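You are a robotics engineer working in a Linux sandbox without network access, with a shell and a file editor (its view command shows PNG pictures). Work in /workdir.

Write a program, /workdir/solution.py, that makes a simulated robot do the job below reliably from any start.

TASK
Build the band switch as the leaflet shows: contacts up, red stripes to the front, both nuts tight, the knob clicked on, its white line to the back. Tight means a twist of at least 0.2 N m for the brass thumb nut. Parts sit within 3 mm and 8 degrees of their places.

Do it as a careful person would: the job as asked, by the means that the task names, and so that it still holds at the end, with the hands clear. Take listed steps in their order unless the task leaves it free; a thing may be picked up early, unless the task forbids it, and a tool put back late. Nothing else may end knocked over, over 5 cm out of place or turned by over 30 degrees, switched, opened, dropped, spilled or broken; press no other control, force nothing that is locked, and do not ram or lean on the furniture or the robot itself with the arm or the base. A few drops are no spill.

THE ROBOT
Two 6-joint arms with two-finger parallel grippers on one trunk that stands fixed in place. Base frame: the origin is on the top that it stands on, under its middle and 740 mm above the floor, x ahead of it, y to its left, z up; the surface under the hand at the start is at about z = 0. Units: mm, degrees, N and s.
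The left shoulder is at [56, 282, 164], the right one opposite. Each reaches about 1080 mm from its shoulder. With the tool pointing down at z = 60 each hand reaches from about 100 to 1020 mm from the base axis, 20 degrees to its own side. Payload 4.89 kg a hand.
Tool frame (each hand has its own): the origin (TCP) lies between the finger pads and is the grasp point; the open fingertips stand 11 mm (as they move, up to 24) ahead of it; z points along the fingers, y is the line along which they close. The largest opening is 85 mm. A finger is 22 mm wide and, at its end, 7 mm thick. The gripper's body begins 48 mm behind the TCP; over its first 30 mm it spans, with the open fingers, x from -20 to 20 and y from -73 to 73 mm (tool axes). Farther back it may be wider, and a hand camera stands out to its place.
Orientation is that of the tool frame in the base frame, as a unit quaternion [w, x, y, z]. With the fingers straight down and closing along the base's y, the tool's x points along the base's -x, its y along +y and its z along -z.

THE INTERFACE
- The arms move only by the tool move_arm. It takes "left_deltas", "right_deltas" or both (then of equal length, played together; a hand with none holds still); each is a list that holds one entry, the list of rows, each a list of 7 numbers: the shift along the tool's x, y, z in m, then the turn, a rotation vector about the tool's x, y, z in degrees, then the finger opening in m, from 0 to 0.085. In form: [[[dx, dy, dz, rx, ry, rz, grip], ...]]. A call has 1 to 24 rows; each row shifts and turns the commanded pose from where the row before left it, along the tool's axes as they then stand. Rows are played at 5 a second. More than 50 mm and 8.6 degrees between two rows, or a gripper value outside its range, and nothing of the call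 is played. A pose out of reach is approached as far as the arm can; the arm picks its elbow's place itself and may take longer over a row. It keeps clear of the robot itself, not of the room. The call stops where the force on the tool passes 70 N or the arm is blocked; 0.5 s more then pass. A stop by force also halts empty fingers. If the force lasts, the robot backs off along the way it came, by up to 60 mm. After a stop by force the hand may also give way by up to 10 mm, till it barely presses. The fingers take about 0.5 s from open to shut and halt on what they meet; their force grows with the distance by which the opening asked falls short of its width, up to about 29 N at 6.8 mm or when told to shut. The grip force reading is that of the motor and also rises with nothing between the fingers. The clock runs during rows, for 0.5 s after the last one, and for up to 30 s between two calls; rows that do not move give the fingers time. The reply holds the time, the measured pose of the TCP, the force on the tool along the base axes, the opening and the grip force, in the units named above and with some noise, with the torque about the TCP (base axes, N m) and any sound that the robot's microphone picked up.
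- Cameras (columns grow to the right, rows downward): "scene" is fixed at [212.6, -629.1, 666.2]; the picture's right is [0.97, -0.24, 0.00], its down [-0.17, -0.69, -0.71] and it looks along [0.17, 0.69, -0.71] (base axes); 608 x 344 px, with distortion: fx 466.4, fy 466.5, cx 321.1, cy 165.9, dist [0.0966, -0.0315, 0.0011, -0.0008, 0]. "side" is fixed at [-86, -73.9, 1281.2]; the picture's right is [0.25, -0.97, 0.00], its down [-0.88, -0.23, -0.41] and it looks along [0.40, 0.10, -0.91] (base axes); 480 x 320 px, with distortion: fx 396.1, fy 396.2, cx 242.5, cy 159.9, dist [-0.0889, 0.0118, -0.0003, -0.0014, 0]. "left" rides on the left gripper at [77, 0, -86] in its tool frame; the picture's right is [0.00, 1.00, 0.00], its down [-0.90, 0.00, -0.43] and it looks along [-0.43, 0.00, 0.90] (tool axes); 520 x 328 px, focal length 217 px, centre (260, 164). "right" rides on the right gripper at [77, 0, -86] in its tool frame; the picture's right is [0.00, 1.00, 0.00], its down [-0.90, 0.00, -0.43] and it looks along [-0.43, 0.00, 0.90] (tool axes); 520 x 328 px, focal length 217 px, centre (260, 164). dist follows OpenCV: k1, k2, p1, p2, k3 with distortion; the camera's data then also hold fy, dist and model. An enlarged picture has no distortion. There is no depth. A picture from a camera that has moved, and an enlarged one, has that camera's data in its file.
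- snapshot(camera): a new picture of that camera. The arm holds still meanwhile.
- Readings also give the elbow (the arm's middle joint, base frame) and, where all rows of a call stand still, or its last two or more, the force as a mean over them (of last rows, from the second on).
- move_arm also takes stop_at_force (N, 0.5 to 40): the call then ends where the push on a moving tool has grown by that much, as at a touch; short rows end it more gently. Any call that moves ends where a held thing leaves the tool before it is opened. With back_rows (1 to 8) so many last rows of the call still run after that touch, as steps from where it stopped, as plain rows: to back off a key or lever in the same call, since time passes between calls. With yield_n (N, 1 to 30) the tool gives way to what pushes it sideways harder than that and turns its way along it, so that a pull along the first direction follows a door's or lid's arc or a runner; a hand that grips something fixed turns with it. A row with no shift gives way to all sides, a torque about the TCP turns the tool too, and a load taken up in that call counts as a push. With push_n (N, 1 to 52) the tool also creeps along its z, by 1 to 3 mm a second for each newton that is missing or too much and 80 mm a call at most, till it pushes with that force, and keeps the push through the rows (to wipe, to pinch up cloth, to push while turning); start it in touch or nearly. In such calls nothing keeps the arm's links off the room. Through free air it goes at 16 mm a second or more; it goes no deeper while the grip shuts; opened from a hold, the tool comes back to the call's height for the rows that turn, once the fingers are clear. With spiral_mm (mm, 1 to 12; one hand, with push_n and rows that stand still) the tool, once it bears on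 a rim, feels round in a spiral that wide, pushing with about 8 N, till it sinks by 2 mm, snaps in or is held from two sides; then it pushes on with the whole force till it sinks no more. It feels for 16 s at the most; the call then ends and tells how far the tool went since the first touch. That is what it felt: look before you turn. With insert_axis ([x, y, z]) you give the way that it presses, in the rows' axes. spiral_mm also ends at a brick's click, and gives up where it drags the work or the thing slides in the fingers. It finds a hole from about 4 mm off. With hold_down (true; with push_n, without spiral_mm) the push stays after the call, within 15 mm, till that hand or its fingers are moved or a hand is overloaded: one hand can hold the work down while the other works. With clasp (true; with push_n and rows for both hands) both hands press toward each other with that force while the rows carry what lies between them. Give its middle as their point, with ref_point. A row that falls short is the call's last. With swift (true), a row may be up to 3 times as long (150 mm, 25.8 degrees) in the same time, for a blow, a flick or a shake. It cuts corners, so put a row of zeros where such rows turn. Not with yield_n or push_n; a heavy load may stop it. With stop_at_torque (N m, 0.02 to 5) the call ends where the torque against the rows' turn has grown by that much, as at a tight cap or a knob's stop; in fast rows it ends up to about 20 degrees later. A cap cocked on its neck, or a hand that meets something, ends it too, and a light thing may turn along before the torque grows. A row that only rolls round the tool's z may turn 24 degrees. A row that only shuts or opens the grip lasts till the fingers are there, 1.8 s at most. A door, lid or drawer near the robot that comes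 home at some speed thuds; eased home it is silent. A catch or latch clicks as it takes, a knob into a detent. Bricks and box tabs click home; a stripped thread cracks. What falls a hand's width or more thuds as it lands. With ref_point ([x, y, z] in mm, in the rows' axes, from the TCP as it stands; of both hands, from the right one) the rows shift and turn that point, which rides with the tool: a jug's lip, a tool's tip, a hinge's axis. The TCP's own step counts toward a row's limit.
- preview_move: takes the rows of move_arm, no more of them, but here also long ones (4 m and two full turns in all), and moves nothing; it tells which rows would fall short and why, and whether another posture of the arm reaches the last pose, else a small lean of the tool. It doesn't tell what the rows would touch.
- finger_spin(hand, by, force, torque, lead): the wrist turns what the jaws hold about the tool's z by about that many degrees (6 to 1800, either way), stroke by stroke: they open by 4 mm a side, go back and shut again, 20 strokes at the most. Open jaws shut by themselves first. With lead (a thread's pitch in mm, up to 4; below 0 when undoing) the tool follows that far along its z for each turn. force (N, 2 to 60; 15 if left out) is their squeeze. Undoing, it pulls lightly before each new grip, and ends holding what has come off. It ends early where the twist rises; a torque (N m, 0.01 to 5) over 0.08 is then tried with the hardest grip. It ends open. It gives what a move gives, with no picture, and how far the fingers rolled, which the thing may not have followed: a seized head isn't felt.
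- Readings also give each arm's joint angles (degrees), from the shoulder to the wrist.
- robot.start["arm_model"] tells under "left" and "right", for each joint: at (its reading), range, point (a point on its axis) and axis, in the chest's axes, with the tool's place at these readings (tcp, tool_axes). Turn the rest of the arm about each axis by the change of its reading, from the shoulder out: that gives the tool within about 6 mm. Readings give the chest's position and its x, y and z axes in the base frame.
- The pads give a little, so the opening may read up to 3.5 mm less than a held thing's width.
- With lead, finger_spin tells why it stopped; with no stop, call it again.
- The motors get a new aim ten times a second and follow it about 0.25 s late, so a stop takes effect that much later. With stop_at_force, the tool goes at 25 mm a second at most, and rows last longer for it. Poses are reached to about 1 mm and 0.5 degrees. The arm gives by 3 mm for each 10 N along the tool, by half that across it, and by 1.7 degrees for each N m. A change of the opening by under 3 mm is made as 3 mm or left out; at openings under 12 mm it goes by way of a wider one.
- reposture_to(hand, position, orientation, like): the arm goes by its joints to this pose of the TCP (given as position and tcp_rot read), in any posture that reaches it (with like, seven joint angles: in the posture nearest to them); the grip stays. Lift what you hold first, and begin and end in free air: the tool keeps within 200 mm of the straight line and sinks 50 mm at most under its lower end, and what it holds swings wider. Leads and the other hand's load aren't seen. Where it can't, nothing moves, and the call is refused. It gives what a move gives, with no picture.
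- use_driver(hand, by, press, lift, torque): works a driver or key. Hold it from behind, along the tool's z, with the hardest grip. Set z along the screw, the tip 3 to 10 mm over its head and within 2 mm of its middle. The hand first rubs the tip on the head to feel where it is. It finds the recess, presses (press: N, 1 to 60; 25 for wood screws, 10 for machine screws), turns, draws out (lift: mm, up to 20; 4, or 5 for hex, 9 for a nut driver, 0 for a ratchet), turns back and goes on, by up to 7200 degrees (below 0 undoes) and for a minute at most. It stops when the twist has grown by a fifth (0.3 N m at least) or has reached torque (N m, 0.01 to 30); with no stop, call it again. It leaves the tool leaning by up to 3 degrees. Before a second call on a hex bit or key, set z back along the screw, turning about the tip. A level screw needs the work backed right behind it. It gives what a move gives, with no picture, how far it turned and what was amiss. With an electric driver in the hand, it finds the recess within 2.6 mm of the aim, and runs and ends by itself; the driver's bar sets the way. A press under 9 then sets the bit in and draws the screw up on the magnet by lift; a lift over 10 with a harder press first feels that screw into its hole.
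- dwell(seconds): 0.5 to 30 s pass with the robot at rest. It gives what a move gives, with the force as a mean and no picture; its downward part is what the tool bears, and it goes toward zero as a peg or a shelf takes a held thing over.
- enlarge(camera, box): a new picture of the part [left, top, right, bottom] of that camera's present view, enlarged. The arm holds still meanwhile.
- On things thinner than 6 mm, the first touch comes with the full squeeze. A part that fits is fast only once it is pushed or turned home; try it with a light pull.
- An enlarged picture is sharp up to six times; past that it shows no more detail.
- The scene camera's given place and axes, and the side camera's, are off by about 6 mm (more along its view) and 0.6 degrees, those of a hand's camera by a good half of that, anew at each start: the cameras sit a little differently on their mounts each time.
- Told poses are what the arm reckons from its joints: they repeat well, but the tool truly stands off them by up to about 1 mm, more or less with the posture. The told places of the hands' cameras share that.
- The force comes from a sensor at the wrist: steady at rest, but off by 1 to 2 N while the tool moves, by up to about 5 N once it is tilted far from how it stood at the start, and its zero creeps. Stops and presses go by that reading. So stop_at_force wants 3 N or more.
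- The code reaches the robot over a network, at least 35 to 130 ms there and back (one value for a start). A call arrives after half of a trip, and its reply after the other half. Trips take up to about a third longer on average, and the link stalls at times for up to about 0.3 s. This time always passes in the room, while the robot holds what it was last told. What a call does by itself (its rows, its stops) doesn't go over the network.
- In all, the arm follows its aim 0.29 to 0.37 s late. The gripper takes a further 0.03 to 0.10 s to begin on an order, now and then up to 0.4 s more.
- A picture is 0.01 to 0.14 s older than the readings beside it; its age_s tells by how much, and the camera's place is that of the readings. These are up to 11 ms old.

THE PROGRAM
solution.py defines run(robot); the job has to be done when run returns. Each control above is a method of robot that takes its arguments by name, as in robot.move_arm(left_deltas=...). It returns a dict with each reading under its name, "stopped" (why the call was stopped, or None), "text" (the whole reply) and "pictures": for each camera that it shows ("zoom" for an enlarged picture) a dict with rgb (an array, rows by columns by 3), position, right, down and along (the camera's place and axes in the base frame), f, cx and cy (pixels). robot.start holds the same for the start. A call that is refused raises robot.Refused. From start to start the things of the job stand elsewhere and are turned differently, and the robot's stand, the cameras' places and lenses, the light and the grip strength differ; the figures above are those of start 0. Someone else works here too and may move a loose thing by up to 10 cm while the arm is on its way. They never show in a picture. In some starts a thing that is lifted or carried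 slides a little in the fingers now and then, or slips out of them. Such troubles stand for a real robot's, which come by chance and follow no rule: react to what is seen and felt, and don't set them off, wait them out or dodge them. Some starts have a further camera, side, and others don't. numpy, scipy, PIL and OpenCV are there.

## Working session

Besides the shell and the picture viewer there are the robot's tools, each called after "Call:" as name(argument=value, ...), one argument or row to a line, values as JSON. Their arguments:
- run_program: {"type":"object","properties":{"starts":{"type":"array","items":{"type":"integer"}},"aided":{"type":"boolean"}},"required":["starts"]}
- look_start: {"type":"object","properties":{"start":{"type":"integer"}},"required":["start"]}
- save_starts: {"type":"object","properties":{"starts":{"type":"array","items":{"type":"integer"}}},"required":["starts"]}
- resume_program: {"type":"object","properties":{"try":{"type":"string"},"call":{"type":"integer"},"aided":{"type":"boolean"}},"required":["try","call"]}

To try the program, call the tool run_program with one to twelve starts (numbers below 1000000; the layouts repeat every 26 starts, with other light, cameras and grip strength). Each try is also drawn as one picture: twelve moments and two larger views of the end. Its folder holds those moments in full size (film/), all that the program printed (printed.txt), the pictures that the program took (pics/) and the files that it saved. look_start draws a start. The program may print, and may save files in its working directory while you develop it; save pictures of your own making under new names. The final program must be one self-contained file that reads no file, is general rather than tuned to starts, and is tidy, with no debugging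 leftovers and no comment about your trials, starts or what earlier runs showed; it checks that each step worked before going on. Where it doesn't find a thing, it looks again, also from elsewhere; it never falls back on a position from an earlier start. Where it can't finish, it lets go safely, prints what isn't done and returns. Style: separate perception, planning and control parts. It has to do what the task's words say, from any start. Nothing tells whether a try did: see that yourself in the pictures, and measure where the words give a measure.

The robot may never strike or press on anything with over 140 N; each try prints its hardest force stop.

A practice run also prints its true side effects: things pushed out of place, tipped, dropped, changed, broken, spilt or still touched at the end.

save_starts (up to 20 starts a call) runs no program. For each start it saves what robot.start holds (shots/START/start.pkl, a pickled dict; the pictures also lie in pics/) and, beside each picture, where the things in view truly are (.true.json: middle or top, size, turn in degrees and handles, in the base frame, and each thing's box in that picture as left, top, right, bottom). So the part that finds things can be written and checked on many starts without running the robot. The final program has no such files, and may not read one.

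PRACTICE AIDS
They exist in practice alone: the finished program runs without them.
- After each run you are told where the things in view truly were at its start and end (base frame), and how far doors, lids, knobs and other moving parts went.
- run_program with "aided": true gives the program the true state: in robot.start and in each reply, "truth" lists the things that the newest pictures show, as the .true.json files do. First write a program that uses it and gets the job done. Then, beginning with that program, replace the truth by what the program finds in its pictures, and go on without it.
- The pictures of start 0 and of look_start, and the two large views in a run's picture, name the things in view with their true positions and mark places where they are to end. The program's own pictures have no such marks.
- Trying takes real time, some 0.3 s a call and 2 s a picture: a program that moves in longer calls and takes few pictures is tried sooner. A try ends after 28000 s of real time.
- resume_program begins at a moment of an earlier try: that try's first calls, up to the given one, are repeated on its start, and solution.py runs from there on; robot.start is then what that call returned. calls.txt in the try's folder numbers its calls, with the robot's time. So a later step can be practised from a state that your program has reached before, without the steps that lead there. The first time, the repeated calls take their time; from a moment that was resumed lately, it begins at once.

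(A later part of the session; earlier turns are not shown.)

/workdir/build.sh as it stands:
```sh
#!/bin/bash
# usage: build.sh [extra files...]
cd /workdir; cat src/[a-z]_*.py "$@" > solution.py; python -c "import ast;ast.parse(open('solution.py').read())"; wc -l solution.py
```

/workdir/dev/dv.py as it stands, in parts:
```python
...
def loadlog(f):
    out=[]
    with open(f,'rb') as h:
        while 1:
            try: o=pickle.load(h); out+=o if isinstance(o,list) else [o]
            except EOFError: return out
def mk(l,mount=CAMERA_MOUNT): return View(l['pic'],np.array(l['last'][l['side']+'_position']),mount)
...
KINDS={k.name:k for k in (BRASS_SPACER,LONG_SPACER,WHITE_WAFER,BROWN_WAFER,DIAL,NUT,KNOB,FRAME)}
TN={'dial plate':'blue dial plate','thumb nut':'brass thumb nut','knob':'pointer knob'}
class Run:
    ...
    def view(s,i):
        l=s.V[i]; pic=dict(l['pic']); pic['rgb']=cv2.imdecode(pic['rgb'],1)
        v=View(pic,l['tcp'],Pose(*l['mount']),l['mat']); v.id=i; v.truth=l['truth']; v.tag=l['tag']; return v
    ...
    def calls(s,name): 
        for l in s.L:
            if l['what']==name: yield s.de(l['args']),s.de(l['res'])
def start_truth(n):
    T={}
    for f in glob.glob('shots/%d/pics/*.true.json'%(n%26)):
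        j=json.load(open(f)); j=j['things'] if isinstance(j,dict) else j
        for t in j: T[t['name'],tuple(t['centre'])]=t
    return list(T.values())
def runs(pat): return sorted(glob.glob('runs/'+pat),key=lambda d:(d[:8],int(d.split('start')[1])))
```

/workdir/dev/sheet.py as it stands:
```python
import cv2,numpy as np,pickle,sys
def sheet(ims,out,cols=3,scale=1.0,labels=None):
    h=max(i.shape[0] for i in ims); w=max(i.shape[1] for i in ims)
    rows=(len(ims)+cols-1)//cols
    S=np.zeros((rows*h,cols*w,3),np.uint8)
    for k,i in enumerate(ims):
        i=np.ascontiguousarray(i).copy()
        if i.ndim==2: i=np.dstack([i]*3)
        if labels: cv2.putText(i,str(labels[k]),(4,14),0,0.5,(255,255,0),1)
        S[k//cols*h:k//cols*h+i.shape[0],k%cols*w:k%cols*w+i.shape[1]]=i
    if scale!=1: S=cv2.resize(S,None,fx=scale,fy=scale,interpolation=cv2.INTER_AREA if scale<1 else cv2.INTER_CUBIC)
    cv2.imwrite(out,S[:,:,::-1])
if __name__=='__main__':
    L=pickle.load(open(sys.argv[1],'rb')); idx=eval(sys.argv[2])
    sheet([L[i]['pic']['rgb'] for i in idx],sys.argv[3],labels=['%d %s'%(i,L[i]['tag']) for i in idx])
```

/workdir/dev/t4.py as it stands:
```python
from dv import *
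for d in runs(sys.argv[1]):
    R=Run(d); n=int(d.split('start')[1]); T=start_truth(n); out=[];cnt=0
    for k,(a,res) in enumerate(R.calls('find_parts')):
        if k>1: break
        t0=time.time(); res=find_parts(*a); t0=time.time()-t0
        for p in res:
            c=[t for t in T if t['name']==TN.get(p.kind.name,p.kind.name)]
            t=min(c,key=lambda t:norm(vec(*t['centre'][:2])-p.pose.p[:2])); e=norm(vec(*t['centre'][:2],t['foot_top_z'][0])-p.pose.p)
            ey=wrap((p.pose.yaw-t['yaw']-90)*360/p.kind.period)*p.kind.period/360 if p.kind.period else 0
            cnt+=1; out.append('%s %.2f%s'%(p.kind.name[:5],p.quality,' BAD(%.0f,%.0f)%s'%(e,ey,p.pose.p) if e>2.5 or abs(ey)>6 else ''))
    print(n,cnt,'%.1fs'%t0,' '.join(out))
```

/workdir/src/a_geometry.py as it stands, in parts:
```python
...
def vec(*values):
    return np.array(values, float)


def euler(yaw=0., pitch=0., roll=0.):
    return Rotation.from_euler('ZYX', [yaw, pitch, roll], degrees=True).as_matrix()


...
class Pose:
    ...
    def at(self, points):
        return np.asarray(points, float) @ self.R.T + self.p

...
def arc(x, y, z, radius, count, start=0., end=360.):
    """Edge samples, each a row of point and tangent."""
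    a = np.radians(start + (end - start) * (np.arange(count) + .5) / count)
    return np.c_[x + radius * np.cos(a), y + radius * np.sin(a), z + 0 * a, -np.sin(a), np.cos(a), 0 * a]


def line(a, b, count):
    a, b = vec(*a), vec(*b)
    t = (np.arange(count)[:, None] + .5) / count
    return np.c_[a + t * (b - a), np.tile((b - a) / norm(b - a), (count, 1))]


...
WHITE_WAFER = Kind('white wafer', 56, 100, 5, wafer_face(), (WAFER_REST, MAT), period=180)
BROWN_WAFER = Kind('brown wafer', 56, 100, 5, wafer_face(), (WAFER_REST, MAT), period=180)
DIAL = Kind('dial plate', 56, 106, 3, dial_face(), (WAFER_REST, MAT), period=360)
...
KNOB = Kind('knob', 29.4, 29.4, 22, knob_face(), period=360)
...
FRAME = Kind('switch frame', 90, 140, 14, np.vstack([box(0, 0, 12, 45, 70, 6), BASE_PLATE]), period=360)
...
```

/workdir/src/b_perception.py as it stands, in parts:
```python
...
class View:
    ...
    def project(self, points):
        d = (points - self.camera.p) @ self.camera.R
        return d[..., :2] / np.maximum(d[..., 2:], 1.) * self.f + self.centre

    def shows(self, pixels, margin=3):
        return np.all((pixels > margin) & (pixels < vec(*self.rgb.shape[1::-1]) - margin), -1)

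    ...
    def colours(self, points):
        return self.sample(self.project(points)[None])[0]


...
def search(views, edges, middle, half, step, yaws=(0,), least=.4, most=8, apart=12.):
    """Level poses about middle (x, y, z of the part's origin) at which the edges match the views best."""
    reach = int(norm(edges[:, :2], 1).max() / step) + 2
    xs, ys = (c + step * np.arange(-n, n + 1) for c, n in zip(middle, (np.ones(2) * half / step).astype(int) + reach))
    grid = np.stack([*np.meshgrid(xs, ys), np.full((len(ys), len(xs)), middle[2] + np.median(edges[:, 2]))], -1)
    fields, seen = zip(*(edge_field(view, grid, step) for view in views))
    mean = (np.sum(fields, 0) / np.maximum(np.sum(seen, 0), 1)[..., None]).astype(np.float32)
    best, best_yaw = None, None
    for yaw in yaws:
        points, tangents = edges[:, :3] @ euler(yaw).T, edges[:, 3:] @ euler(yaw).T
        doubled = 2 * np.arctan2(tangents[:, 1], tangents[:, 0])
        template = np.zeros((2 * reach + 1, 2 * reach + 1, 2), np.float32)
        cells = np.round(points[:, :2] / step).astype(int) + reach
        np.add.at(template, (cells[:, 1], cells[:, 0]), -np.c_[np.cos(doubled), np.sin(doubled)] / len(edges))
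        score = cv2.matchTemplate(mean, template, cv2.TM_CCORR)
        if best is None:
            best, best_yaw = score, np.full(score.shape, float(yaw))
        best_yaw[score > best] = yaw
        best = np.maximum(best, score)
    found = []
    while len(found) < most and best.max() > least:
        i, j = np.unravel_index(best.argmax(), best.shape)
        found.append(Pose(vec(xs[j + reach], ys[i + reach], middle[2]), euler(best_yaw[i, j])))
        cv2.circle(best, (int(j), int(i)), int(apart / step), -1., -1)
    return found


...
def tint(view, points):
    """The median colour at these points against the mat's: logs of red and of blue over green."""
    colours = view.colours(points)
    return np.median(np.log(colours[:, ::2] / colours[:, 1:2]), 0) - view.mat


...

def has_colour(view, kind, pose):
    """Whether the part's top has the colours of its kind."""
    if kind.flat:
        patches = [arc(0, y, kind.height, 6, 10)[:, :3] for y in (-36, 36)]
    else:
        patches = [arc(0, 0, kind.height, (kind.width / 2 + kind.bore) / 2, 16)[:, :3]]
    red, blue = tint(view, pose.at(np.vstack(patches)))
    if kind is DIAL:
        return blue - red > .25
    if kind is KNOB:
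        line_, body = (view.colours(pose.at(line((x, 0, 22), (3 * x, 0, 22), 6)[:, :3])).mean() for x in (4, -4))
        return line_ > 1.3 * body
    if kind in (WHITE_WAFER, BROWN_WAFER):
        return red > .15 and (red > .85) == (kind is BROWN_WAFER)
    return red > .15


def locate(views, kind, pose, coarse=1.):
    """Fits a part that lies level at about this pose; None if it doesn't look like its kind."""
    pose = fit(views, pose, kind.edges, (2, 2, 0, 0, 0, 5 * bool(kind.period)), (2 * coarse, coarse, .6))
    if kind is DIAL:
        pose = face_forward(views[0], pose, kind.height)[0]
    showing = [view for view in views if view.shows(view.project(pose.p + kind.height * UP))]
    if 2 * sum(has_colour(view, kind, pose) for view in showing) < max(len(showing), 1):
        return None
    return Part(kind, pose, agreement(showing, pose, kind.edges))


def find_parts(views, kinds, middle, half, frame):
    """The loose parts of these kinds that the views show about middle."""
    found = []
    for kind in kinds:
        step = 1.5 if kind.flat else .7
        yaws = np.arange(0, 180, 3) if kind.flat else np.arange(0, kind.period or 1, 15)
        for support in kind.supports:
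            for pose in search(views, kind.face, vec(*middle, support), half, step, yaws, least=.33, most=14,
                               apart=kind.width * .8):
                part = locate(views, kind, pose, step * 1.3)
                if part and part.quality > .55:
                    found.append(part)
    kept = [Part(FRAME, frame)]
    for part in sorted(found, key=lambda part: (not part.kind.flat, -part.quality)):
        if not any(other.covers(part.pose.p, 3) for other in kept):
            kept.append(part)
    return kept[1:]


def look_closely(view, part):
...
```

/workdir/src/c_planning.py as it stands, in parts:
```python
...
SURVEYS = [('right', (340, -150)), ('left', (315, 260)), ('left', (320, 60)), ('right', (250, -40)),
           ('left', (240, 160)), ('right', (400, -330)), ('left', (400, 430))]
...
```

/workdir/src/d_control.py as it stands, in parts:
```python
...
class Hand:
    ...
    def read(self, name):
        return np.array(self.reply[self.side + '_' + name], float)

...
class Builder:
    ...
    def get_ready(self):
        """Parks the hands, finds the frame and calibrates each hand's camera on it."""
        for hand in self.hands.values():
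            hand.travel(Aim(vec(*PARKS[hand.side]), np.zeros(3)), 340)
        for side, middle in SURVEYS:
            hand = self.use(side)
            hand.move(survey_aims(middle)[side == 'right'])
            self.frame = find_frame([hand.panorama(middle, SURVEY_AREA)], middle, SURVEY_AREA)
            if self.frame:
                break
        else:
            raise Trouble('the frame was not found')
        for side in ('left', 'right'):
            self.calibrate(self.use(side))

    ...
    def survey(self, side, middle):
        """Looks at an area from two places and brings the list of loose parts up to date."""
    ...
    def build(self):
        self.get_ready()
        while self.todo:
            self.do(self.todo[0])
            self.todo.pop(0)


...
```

View /workdir/pics/a.png

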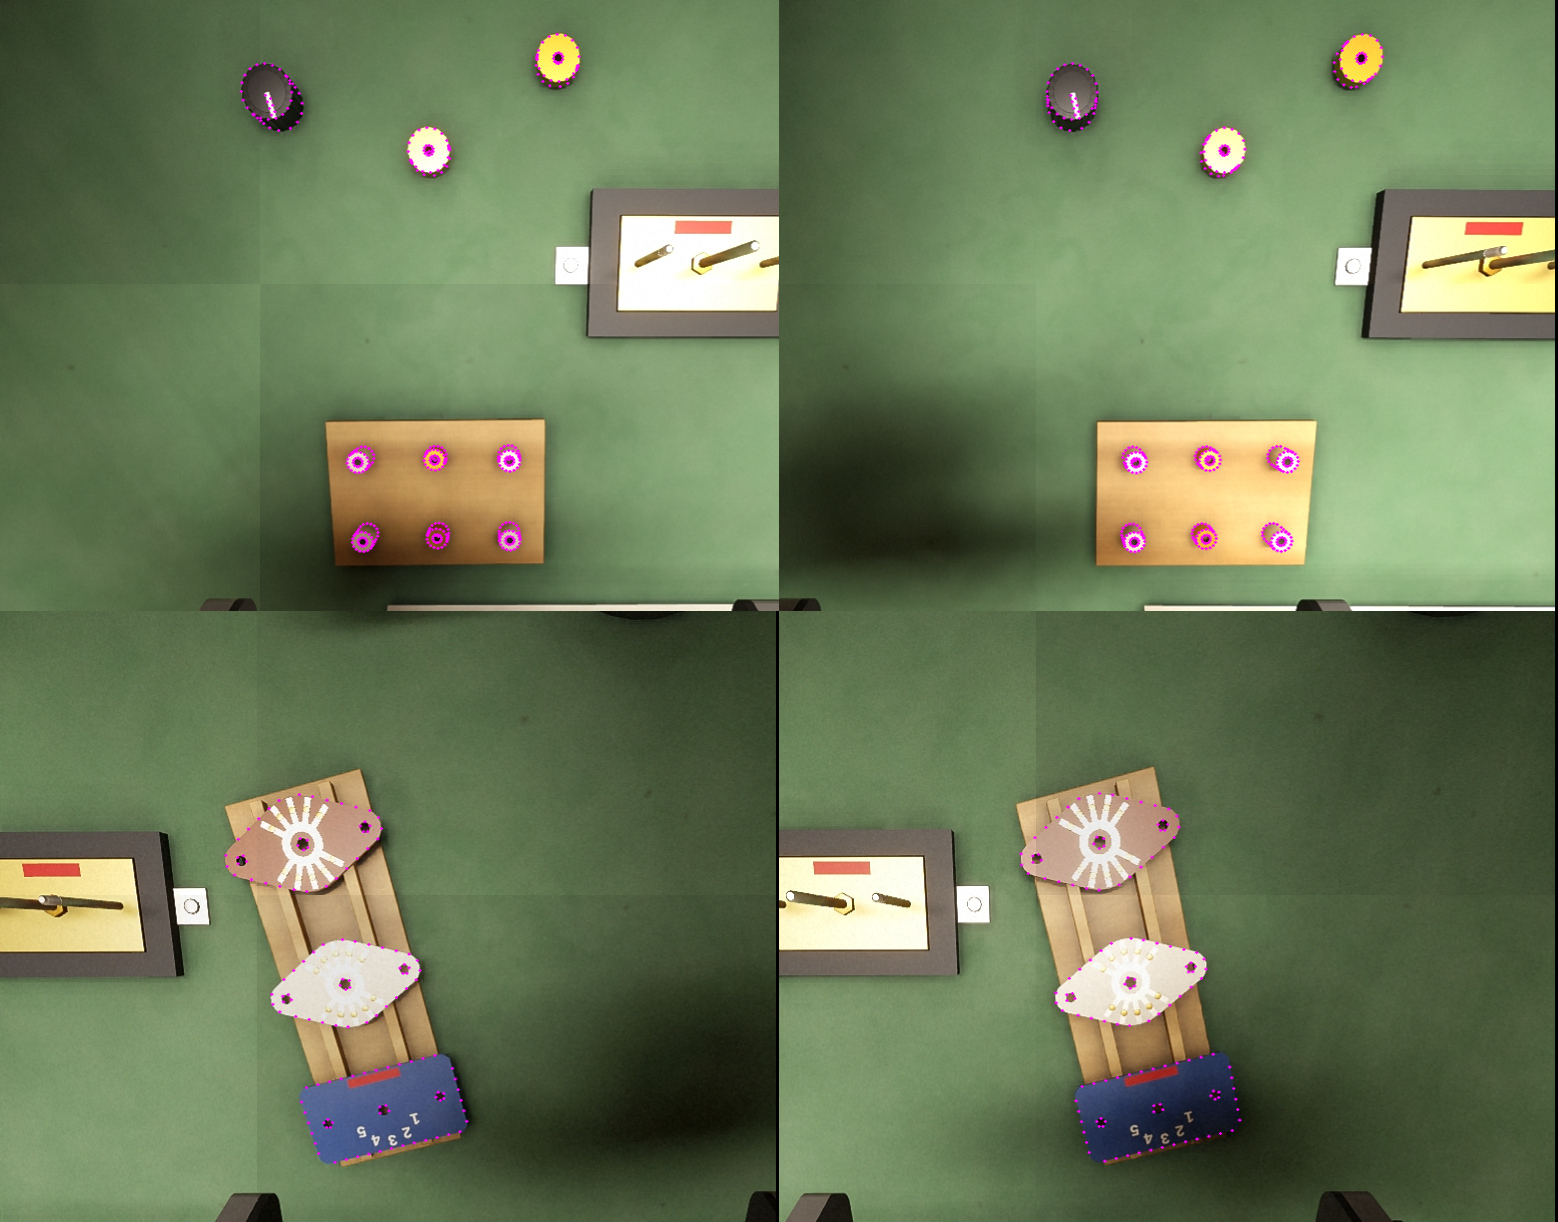

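```bash
cd /workdir; cat > dev/t5.py <<'E'
from dv import *
S={}
def add(v,T,n):
    for t in T:
        k={**{k:KINDS[k] for k in KINDS},**{TN[k]:KINDS[k] for k in TN}}.get(t['name'])
        if k is None or k is FRAME: continue
        pose=Pose(vec(*t['centre'][:2],t['foot_top_z'][0]),euler(t['yaw']+90))
        if k.flat: P=np.vstack([arc(0, y, k.height, 6, 10)[:, :3] for y in (-36, 36)])
        else: P=arc(0, 0, k.height, (k.width / 2 + k.bore) / 2, 16)[:, :3]
        px=v.project(pose.at(P))
        if v.shows(px).all() and (v.rgb.shape[0]>400 or (px[:,1]<200).all()): S.setdefault(k.name,[]).append([*tint(v,pose.at(P)),np.median(v.colours(pose.at(P))[:,1])])
for d in runs(sys.argv[1]):
    R=Run(d); n=int(d.split('start')[1]); T=start_truth(n)
    for k,(a,res) in enumerate(R.calls('find_parts')):
        if k<2:
            for v in a[0]: add(v,T,n)
M=pickle.load(open('dev/mounts.pkl','rb'))
for s in (3,4,7,10,18,20):
    L=loadlog('runs/012_start%d/log.pkl'%s)
    for i in (0,3):
        m=M[s,L[i]['side']]; add(mk(L[i],Pose(m[0],m[1])),start_truth(s),s)
for k,a in S.items():
    a=np.array(a); print(k,len(a),'red',np.percentile(a[:,0],[0,10,50,90,100]),'blue',np.percentile(a[:,1],[0,10,50,90,100]),'r-b',np.percentile(a[:,0]-a[:,1],[0,10,50,90,100]))
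E
PYTHONPATH=$PYTHONPATH:dev python dev/t5.py '013*'
```

```text
long white spacer 55 red [0.2  0.24 0.28 0.35 0.42] blue [0.02 0.1  0.23 0.29 0.34] r-b [-0.14 -0.05  0.03  0.26  0.4 ]
short brass spacer 26 red [0.21 0.32 0.5  0.66 0.83] blue [-1.08 -0.87 -0.63 -0.16  0.02] r-b [0.25 0.52 1.13 1.52 1.75]
thumb nut 30 red [0.15 0.18 0.37 0.58 0.68] blue [-1.11 -0.99 -0.63  0.33  0.39] r-b [-0.24 -0.14  0.95  1.57  1.78]
knob 12 red [0.23 0.24 0.27 0.28 0.29] blue [0.27 0.27 0.29 0.3  0.31] r-b [-0.06 -0.05 -0.02  0.01  0.02]
white wafer 12 red [0.2  0.21 0.23 0.29 0.29] blue [0.25 0.26 0.29 0.31 0.39] r-b [-0.19 -0.1  -0.07  0.03  0.04]
brown wafer 7 red [0.41 0.42 0.49 0.7  0.82] blue [-0.09 -0.02  0.18  0.21  0.23] r-b [0.18 0.21 0.31 0.73 0.91]
dial plate 13 red [-0.18 -0.04  0.04  0.11  0.12] blue [0.57 0.59 0.74 0.83 0.9 ] r-b [-1.08 -0.86 -0.69 -0.51 -0.45]
```

```bash
cd /workdir; python - <<'E'
p='src/b_perception.py'; s=open(p).read()
i=s.index("def has_colour"); j=s.index("def locate")
s=s[:i]+'''def top_tint(view, kind, pose):
    if kind.flat:
        patches = [arc(0, y, kind.height, 6, 10)[:, :3] for y in (-36, 36)]
    else:
        patches = [arc(0, 0, kind.height, (kind.width / 2 + kind.bore) / 2, 16)[:, :3]]
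    return tint(view, pose.at(np.vstack(patches)))


def has_colour(view, kind, pose):
    """Whether the part's top has the colours of its kind, and not the mat's."""
    if kind is KNOB:
        mark, body = (view.colours(pose.at(line((x, 0, 22), (3 * x, 0, 22), 6)[:, :3])).mean() for x in (4, -4))
        return mark > 1.3 * body
    red, blue = top_tint(view, kind, pose)
    return blue - red > .25 if kind is DIAL else red > .08


def tell_wafers_apart(views, wafers):
    """The wafers differ only in colour, and glare pales the brown one, so two are judged against each other."""
    brownness = [np.mean([top_tint(view, part.kind, part.pose) @ (2, -1) for view in views
                          if view.shows(view.project(part.pose.p))]) for part in wafers]
    limit = np.mean(brownness) if len(wafers) == 2 else .47
    for part, value in zip(wafers, brownness):
        part.kind = BROWN_WAFER if value > limit else WHITE_WAFER


'''+s[j:]
s=s.replace('''    found = []
    for kind in kinds:
''','''    found = []
    for kind in (kind for kind in kinds if kind is not WHITE_WAFER):
''')
s=s.replace('''            kept.append(part)
    return kept[1:]''','''            kept.append(part)
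    if WHITE_WAFER in kinds:
        tell_wafers_apart(views, [part for part in kept if part.kind is BROWN_WAFER])
    return kept[1:]''')
open(p,'w').write(s)
p='src/d_control.py'; s=open(p).read()
s=s.replace('''        self.get_ready()
        while''','''        self.get_ready()
        for side, middle in SURVEYS[1::-1]:
            self.survey(side, middle)
        while''')
s=s.replace("        for side in ('left', 'right'):\n            self.calibrate","        for side in ('right', 'left'):\n            self.calibrate")
open(p,'w').write(s)
E
PYTHONPATH=$PYTHONPATH:dev python dev/t4.py '013*'; ./build.sh dev/dbg.py
```

```text
6 12 5.1s short 0.90 short 0.88 long  0.85 long  0.84 thumb 0.81 long  0.78 long  0.78 thumb 0.76 knob 0.76 white 1.00 dial  0.97 brown 0.91
13 12 5.1s short 0.96 long  0.95 thumb 0.94 short 0.93 long  0.89 long  0.85 long  0.85 thumb 0.83 knob 0.79 white 0.98 brown 0.93 dial  0.92
22 13 5.3s short 0.87 short 0.87 long  0.85 long  0.81 long  0.79 knob 0.78 thumb 0.77 long  0.76 thumb 0.71 white 0.98 dial  0.95 brown 0.94 thumb 0.86
1124 solution.py
```

Call:
run_program(
  starts=[1,6,13,22,5,8],
  aided=true,
)

```text
start 1: the program ran to its end; ended at 1684 s after 1137 calls; force stops 0; side effects: none; picture: runs/014_start1/film.png
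truly, at the start (base frame, mm): white wafer middle [255.0, 213.0, 21.0], turned -70.0 degrees; brown wafer middle [172.0, 183.0, 21.0], turned -70.0 degrees; blue dial plate middle [338.0, 244.0, 20.0], turned -70.0 degrees; long white spacer middle [460.0, -125.0, 18.0], turned -104.0 degrees; short brass spacer middle [448.0, -173.0, 15.0], turned -104.0 degrees; long white spacer middle [437.0, -222.0, 18.0], turned -104.0 degrees; long white spacer middle [407.0, -112.0, 18.0], turned -104.0 degrees; short brass spacer middle [395.0, -160.0, 15.0], turned -104.0 degrees; long white spacer middle [383.0, -209.0, 18.0], turned -104.0 degrees; brass thumb nut middle [287.0, -99.0, 7.0], turned -108.0 degrees; brass thumb nut middle [179.0, -119.0, 7.0], turned -94.0 degrees; pointer knob middle [314.0, -180.0, 11.0], turned -94.0 degrees; peg board middle [422.0, -167.0, 9.0], turned -104.0 degrees; switch part carton middle [670.0, 520.0, 35.0], turned -85.0 degrees; leaflet middle [634.0, 50.0, 133.0], turned -90.0 degrees; switch frame middle [300.0, 50.0, 55.0], turned -90.0 degrees
truly, at the end (base frame, mm): white wafer middle [300.0, 55.0, 34.0], turned -91.0 degrees; brown wafer middle [300.0, 54.0, 58.0], turned -90.0 degrees; blue dial plate middle [300.0, 53.0, 82.0], turned -89.0 degrees; long white spacer middle [300.0, 15.0, 44.0], turned -102.0 degrees; short brass spacer middle [300.0, 16.0, 22.0], turned -112.0 degrees; long white spacer middle [300.0, 94.0, 48.0], turned -106.0 degrees; long white spacer middle [301.0, 13.0, 68.0], turned -107.0 degrees; brass thumb nut middle [300.0, 12.0, 88.0], turned -163.0 degrees; brass thumb nut middle [300.0, 92.0, 93.0], turned -141.0 degrees; pointer knob middle [314.0, -180.0, 11.0], turned -94.0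 degrees; peg board middle [422.0, -167.0, 9.0], turned -104.0 degrees; switch part carton middle [670.0, 520.0, 35.0], turned -85.0 degrees; wafer rest middle [255.0, 213.0, 9.0], turned -70.0 degrees
the knob does not go on; trying again
the knob does not go on; trying again
the knob does not go on; trying again
the knob was not made out in the fingers; trying again
the knob does not go on; trying again
Stopped: the knob could not be set in. Not done: knob.

start 6: the program ran to its end; ended at 268 s after 197 calls; force stops 0; side effects: none; picture: runs/014_start6/film.png
truly, at the start (base frame, mm): white wafer middle [309.0, 304.0, 21.0], turned -123.0 degrees; brown wafer middle [235.0, 351.0, 21.0], turned -123.0 degrees; blue dial plate middle [383.0, 256.0, 20.0], turned -123.0 degrees; long white spacer middle [457.0, -106.0, 18.0], turned -101.0 degrees; short brass spacer middle [447.0, -155.0, 15.0], turned -101.0 degrees; long white spacer middle [437.0, -204.0, 18.0], turned -101.0 degrees; long white spacer middle [403.0, -95.0, 18.0], turned -101.0 degrees; short brass spacer middle [393.0, -144.0, 15.0], turned -101.0 degrees; long white spacer middle [384.0, -193.0, 18.0], turned -101.0 degrees; brass thumb nut middle [318.0, -85.0, 7.0], turned -96.0 degrees; brass thumb nut middle [233.0, -71.0, 7.0], turned -73.0 degrees; pointer knob middle [248.0, -171.0, 11.0], turned -54.0 degrees; leaflet middle [628.0, 50.0, 133.0], turned -90.0 degrees; peg board middle [420.0, -149.0, 9.0], turned -101.0 degrees; wafer rest middle [309.0, 304.0, 9.0], turned -123.0 degrees; switch frame middle [300.0, 50.0, 55.0], turned -90.0 degrees
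truly, at the end (base frame, mm): white wafer middle [300.0, 50.0, 31.0], turned -90.0 degrees; brown wafer middle [235.0, 351.0, 21.0], turned -123.0 degrees; blue dial plate middle [383.0, 256.0, 20.0], turned -123.0 degrees; long white spacer middle [300.0, 11.0, 43.0], turned -103.0 degrees; short brass spacer middle [300.0, 90.0, 21.0], turned -100.0 degrees; long white spacer middle [438.0, -204.0, 18.0], turned -101.0 degrees; long white spacer middle [300.0, 90.0, 43.0], turned -103.0 degrees; short brass spacer middle [300.0, 10.0, 21.0], turned -102.0 degrees; long white spacer middle [384.0, -193.0, 18.0], turned -101.0 degrees; brass thumb nut middle [318.0, -85.0, 7.0], turned -96.0 degrees; brass thumb nut middle [233.0, -71.0, 7.0], turned -73.0 degrees; pointer knob middle [248.0, -171.0, 11.0], turned -54.0 degrees; wafer rest middle [309.0, 304.0, 9.0], turned -123.0 degrees; peg board middle [420.0, -149.0, 9.0], turned -101.0 degrees; switch part carton middle [670.0, 520.0, 35.0], turned -85.0 degrees
Stopped: the brown wafer is out of reach. Not done: brown wafer, long white spacer on the right rod, long white spacer on the left rod, dial plate, thumb nut on the right rod, thumb nut on the left rod, knob.

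start 13: the program ran to its end; ended at 1145 s after 603 calls; force stops 0; side effects: none; picture: runs/014_start13/film.png
truly, at the start (base frame, mm): white wafer middle [350.0, 234.0, 21.0], turned -76.0 degrees; brown wafer middle [264.0, 213.0, 21.0], turned -76.0 degrees; blue dial plate middle [435.0, 255.0, 20.0], turned -76.0 degrees; long white spacer middle [480.0, -71.0, 18.0], turned -89.0 degrees; short brass spacer middle [481.0, -121.0, 15.0], turned -89.0 degrees; long white spacer middle [481.0, -171.0, 18.0], turned -89.0 degrees; long white spacer middle [425.0, -72.0, 18.0], turned -89.0 degrees; short brass spacer middle [426.0, -122.0, 15.0], turned -89.0 degrees; long white spacer middle [426.0, -172.0, 18.0], turned -89.0 degrees; brass thumb nut middle [183.0, -43.0, 7.0], turned -68.0 degrees; brass thumb nut middle [234.0, -122.0, 7.0], turned -86.0 degrees; pointer knob middle [205.0, -215.0, 11.0], turned -76.0 degrees; leaflet middle [634.0, 50.0, 133.0], turned -90.0 degrees; switch part carton middle [670.0, 520.0, 35.0], turned -85.0 degrees; peg board middle [453.0, -122.0, 9.0], turned -89.0 degrees; wafer rest middle [350.0, 234.0, 9.0], turned -76.0 degrees
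truly, at the end (base frame, mm): white wafer middle [301.0, 49.0, 30.0], turned -90.0 degrees; brown wafer middle [300.0, 49.0, 55.0], turned -90.0 degrees; blue dial plate middle [300.0, 49.0, 79.0], turned -90.0 degrees; long white spacer middle [301.0, 90.0, 68.0], turned -75.0 degrees; short brass spacer middle [301.0, 9.0, 21.0], turned -81.0 degrees; long white spacer middle [301.0, 9.0, 43.0], turned -90.0 degrees; long white spacer middle [301.0, 10.0, 68.0], turned -90.0 degrees; brass thumb nut middle [300.0, 9.0, 87.0], turned -135.0 degrees; brass thumb nut middle [300.0, 89.0, 87.0], turned -157.0 degrees; pointer knob middle [300.0, 66.0, 96.0], turned -4.0 degrees; wafer rest middle [350.0, 234.0, 9.0], turned -76.0 degrees; peg board middle [453.0, -122.0, 9.0], turned -90.0 degrees; switch part carton middle [670.0, 520.0, 35.0], turned -85.0 degrees
the knob was not made out in the fingers; trying again
the knob was not made out in the fingers; trying again
Stopped: the knob did not click on. Not done: knob.

start 22: the program ran to its end; ended at 1335 s after 812 calls; force stops 0; side effects: none; picture: runs/014_start22/film.png
truly, at the start (base frame, mm): white wafer middle [306.0, 308.0, 21.0], turned -87.0 degrees; brown wafer middle [218.0, 304.0, 21.0], turned -87.0 degrees; blue dial plate middle [393.0, 312.0, 20.0], turned -87.0 degrees; long white spacer middle [443.0, -94.0, 18.0], turned -92.0 degrees; short brass spacer middle [441.0, -144.0, 15.0], turned -92.0 degrees; long white spacer middle [440.0, -194.0, 18.0], turned -92.0 degrees; long white spacer middle [388.0, -92.0, 18.0], turned -92.0 degrees; short brass spacer middle [386.0, -142.0, 15.0], turned -92.0 degrees; long white spacer middle [385.0,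 -192.0, 18.0], turned -92.0 degrees; brass thumb nut middle [387.0, 24.0, 7.0], turned -80.0 degrees; brass thumb nut middle [198.0, -140.0, 7.0], turned -100.0 degrees; pointer knob middle [204.0, -83.0, 11.0], turned -81.0 degrees; leaflet middle [629.0, 50.0, 133.0], turned -90.0 degrees; switch part carton middle [670.0, 520.0, 35.0], turned -85.0 degrees; peg board middle [414.0, -143.0, 9.0], turned -92.0 degrees; switch frame middle [300.0, 50.0, 55.0], turned -90.0 degrees
truly, at the end (base frame, mm): white wafer middle [300.0, 50.0, 30.0], turned -90.0 degrees; brown wafer middle [300.0, 50.0, 55.0], turned -89.0 degrees; blue dial plate middle [300.0, 50.0, 79.0], turned -90.0 degrees; long white spacer middle [300.0, 89.0, 43.0], turned -93.0 degrees; short brass spacer middle [301.0, 10.0, 21.0], turned -91.0 degrees; long white spacer middle [301.0, 10.0, 43.0], turned -92.0 degrees; long white spacer middle [300.0, 90.0, 68.0], turned -91.0 degrees; short brass spacer middle [300.0, 90.0, 21.0], turned -90.0 degrees; long white spacer middle [301.0, 10.0, 68.0], turned -92.0 degrees; brass thumb nut middle [301.0, 10.0, 87.0], turned -142.0 degrees; brass thumb nut middle [300.0, 90.0, 87.0], turned -150.0 degrees; pointer knob middle [203.0, -83.0, 11.0], turned -83.0 degrees; wafer rest middle [306.0, 308.0, 9.0], turned -87.0 degrees; peg board middle [414.0, -143.0, 9.0], turned -92.0 degrees; switch part carton middle [670.0, 520.0, 35.0], turned -85.0 degrees
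the knob does not go on; trying again
the knob was not made out in the fingers; trying again
the knob was not made out in the fingers; trying again
the knob was not made out in the fingers; trying again
the knob was not made out in the fingers; trying again
Stopped: the knob could not be set in. Not done: knob.

start 5: the program ran to its end; ended at 1886 s after 1307 calls; force stops 0; side effects: none; picture: runs/014_start5/film.png
truly, at the start (base frame, mm): white wafer middle [295.0, 273.0, 21.0], turned -80.0 degrees; brown wafer middle [209.0, 257.0, 21.0], turned -80.0 degrees; blue dial plate middle [382.0, 289.0, 20.0], turned -80.0 degrees; long white spacer middle [482.0, -161.0, 18.0], turned -115.0 degrees; short brass spacer middle [460.0, -207.0, 15.0], turned -115.0 degrees; long white spacer middle [439.0, -252.0, 18.0], turned -115.0 degrees; long white spacer middle [432.0, -138.0, 18.0], turned -115.0 degrees; short brass spacer middle [411.0, -183.0, 15.0], turned -115.0 degrees; long white spacer middle [389.0, -228.0, 18.0], turned -115.0 degrees; brass thumb nut middle [214.0, -109.0, 7.0], turned -90.0 degrees; brass thumb nut middle [281.0, -82.0, 7.0], turned -99.0 degrees; pointer knob middle [301.0, -160.0, 11.0], turned -94.0 degrees; leaflet middle [629.0, 41.0, 133.0], turned -89.0 degrees; peg board middle [435.0, -195.0, 9.0], turned -115.0 degrees; switch frame middle [300.0, 50.0, 55.0], turned -90.0 degrees; wafer rest middle [295.0, 273.0, 9.0], turned -80.0 degrees
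truly, at the end (base frame, mm): white wafer middle [300.0, 50.0, 30.0], turned -90.0 degrees; brown wafer middle [301.0, 50.0, 55.0], turned -90.0 degrees; blue dial plate middle [301.0, 50.0, 79.0], turned -90.0 degrees; long white spacer middle [301.0, 11.0, 43.0], turned -109.0 degrees; short brass spacer middle [301.0, 11.0, 21.0], turned -114.0 degrees; long white spacer middle [301.0, 11.0, 68.0], turned -114.0 degrees; long white spacer middle [300.0, 90.0, 43.0], turned -114.0 degrees; short brass spacer middle [301.0, 90.0, 21.0], turned -115.0 degrees; long white spacer middle [300.0, 90.0, 68.0], turned -115.0 degrees; brass thumb nut middle [300.0, 91.0, 87.0], turned -164.0 degrees; brass thumb nut middle [300.0, 11.0, 87.0], turned -150.0 degrees; pointer knob middle [299.0, -161.0, 11.0], turned -95.0 degrees; peg board middle [436.0, -195.0, 9.0], turned -115.0 degrees; wafer rest middle [295.0, 273.0, 9.0], turned -80.0 degrees; switch part carton middle [670.0, 520.0, 35.0], turned -85.0 degrees
the thumb nut on the left rod does not go on; trying again
the knob does not go on; trying again
the knob does not go on; trying again
the knob does not go on; trying again
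the knob does not go on; trying again
the knob was not made out in the fingers; trying again
Stopped: the knob could not be set in. Not done: knob.

start 8: the program ran to its end; ended at 1058 s after 566 calls; force stops 0; side effects: none; picture: runs/014_start8/film.png
truly, at the start (base frame, mm): white wafer middle [322.0, 261.0, 21.0], turned -79.0 degrees; brown wafer middle [235.0, 244.0, 21.0], turned -79.0 degrees; blue dial plate middle [408.0, 278.0, 20.0], turned -79.0 degrees; long white spacer middle [435.0, -61.0, 18.0], turned -88.0 degrees; short brass spacer middle [437.0, -111.0, 15.0], turned -88.0 degrees; long white spacer middle [439.0, -161.0, 18.0], turned -88.0 degrees; long white spacer middle [380.0, -63.0, 18.0], turned -88.0 degrees; short brass spacer middle [382.0, -113.0, 15.0], turned -88.0 degrees; long white spacer middle [384.0, -163.0, 18.0], turned -88.0 degrees; brass thumb nut middle [184.0, 2.0, 7.0], turned -101.0 degrees; brass thumb nut middle [316.0, -163.0, 7.0], turned -85.0 degrees; pointer knob middle [251.0, -241.0, 11.0], turned -80.0 degrees; leaflet middle [625.0, 67.0, 133.0], turned -90.0 degrees; peg board middle [410.0, -112.0, 9.0], turned -88.0 degrees; switch part carton middle [670.0, 520.0, 35.0], turned -85.0 degrees; wafer rest middle [322.0, 261.0, 9.0], turned -79.0 degrees
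truly, at the end (base frame, mm): white wafer middle [300.0, 49.0, 30.0], turned -90.0 degrees; brown wafer middle [300.0, 49.0, 55.0], turned -90.0 degrees; blue dial plate middle [300.0, 50.0, 79.0], turned -90.0 degrees; long white spacer middle [300.0, 9.0, 43.0], turned -87.0 degrees; short brass spacer middle [300.0, 9.0, 21.0], turned -88.0 degrees; long white spacer middle [300.0, 89.0, 43.0], turned -88.0 degrees; long white spacer middle [300.0, 10.0, 68.0], turned -88.0 degrees; short brass spacer middle [300.0, 90.0, 21.0], turned -67.0 degrees; long white spacer middle [300.0, 89.0, 68.0], turned -87.0 degrees; brass thumb nut middle [300.0, 10.0, 87.0], turned -162.0 degrees; brass thumb nut middle [300.0, 90.0, 87.0], turned -132.0 degrees; pointer knob middle [299.0, 56.0, 109.0], turned -111.0 degrees; wafer rest middle [322.0, 261.0, 9.0], turned -79.0 degrees; peg board middle [410.0, -112.0, 9.0], turned -88.0 degrees; switch part carton middle [670.0, 520.0, 35.0], turned -85.0 degrees
the knob does not go on; trying again
Stopped: the right hand did not arrive (out of reach). Not done: knob.
```

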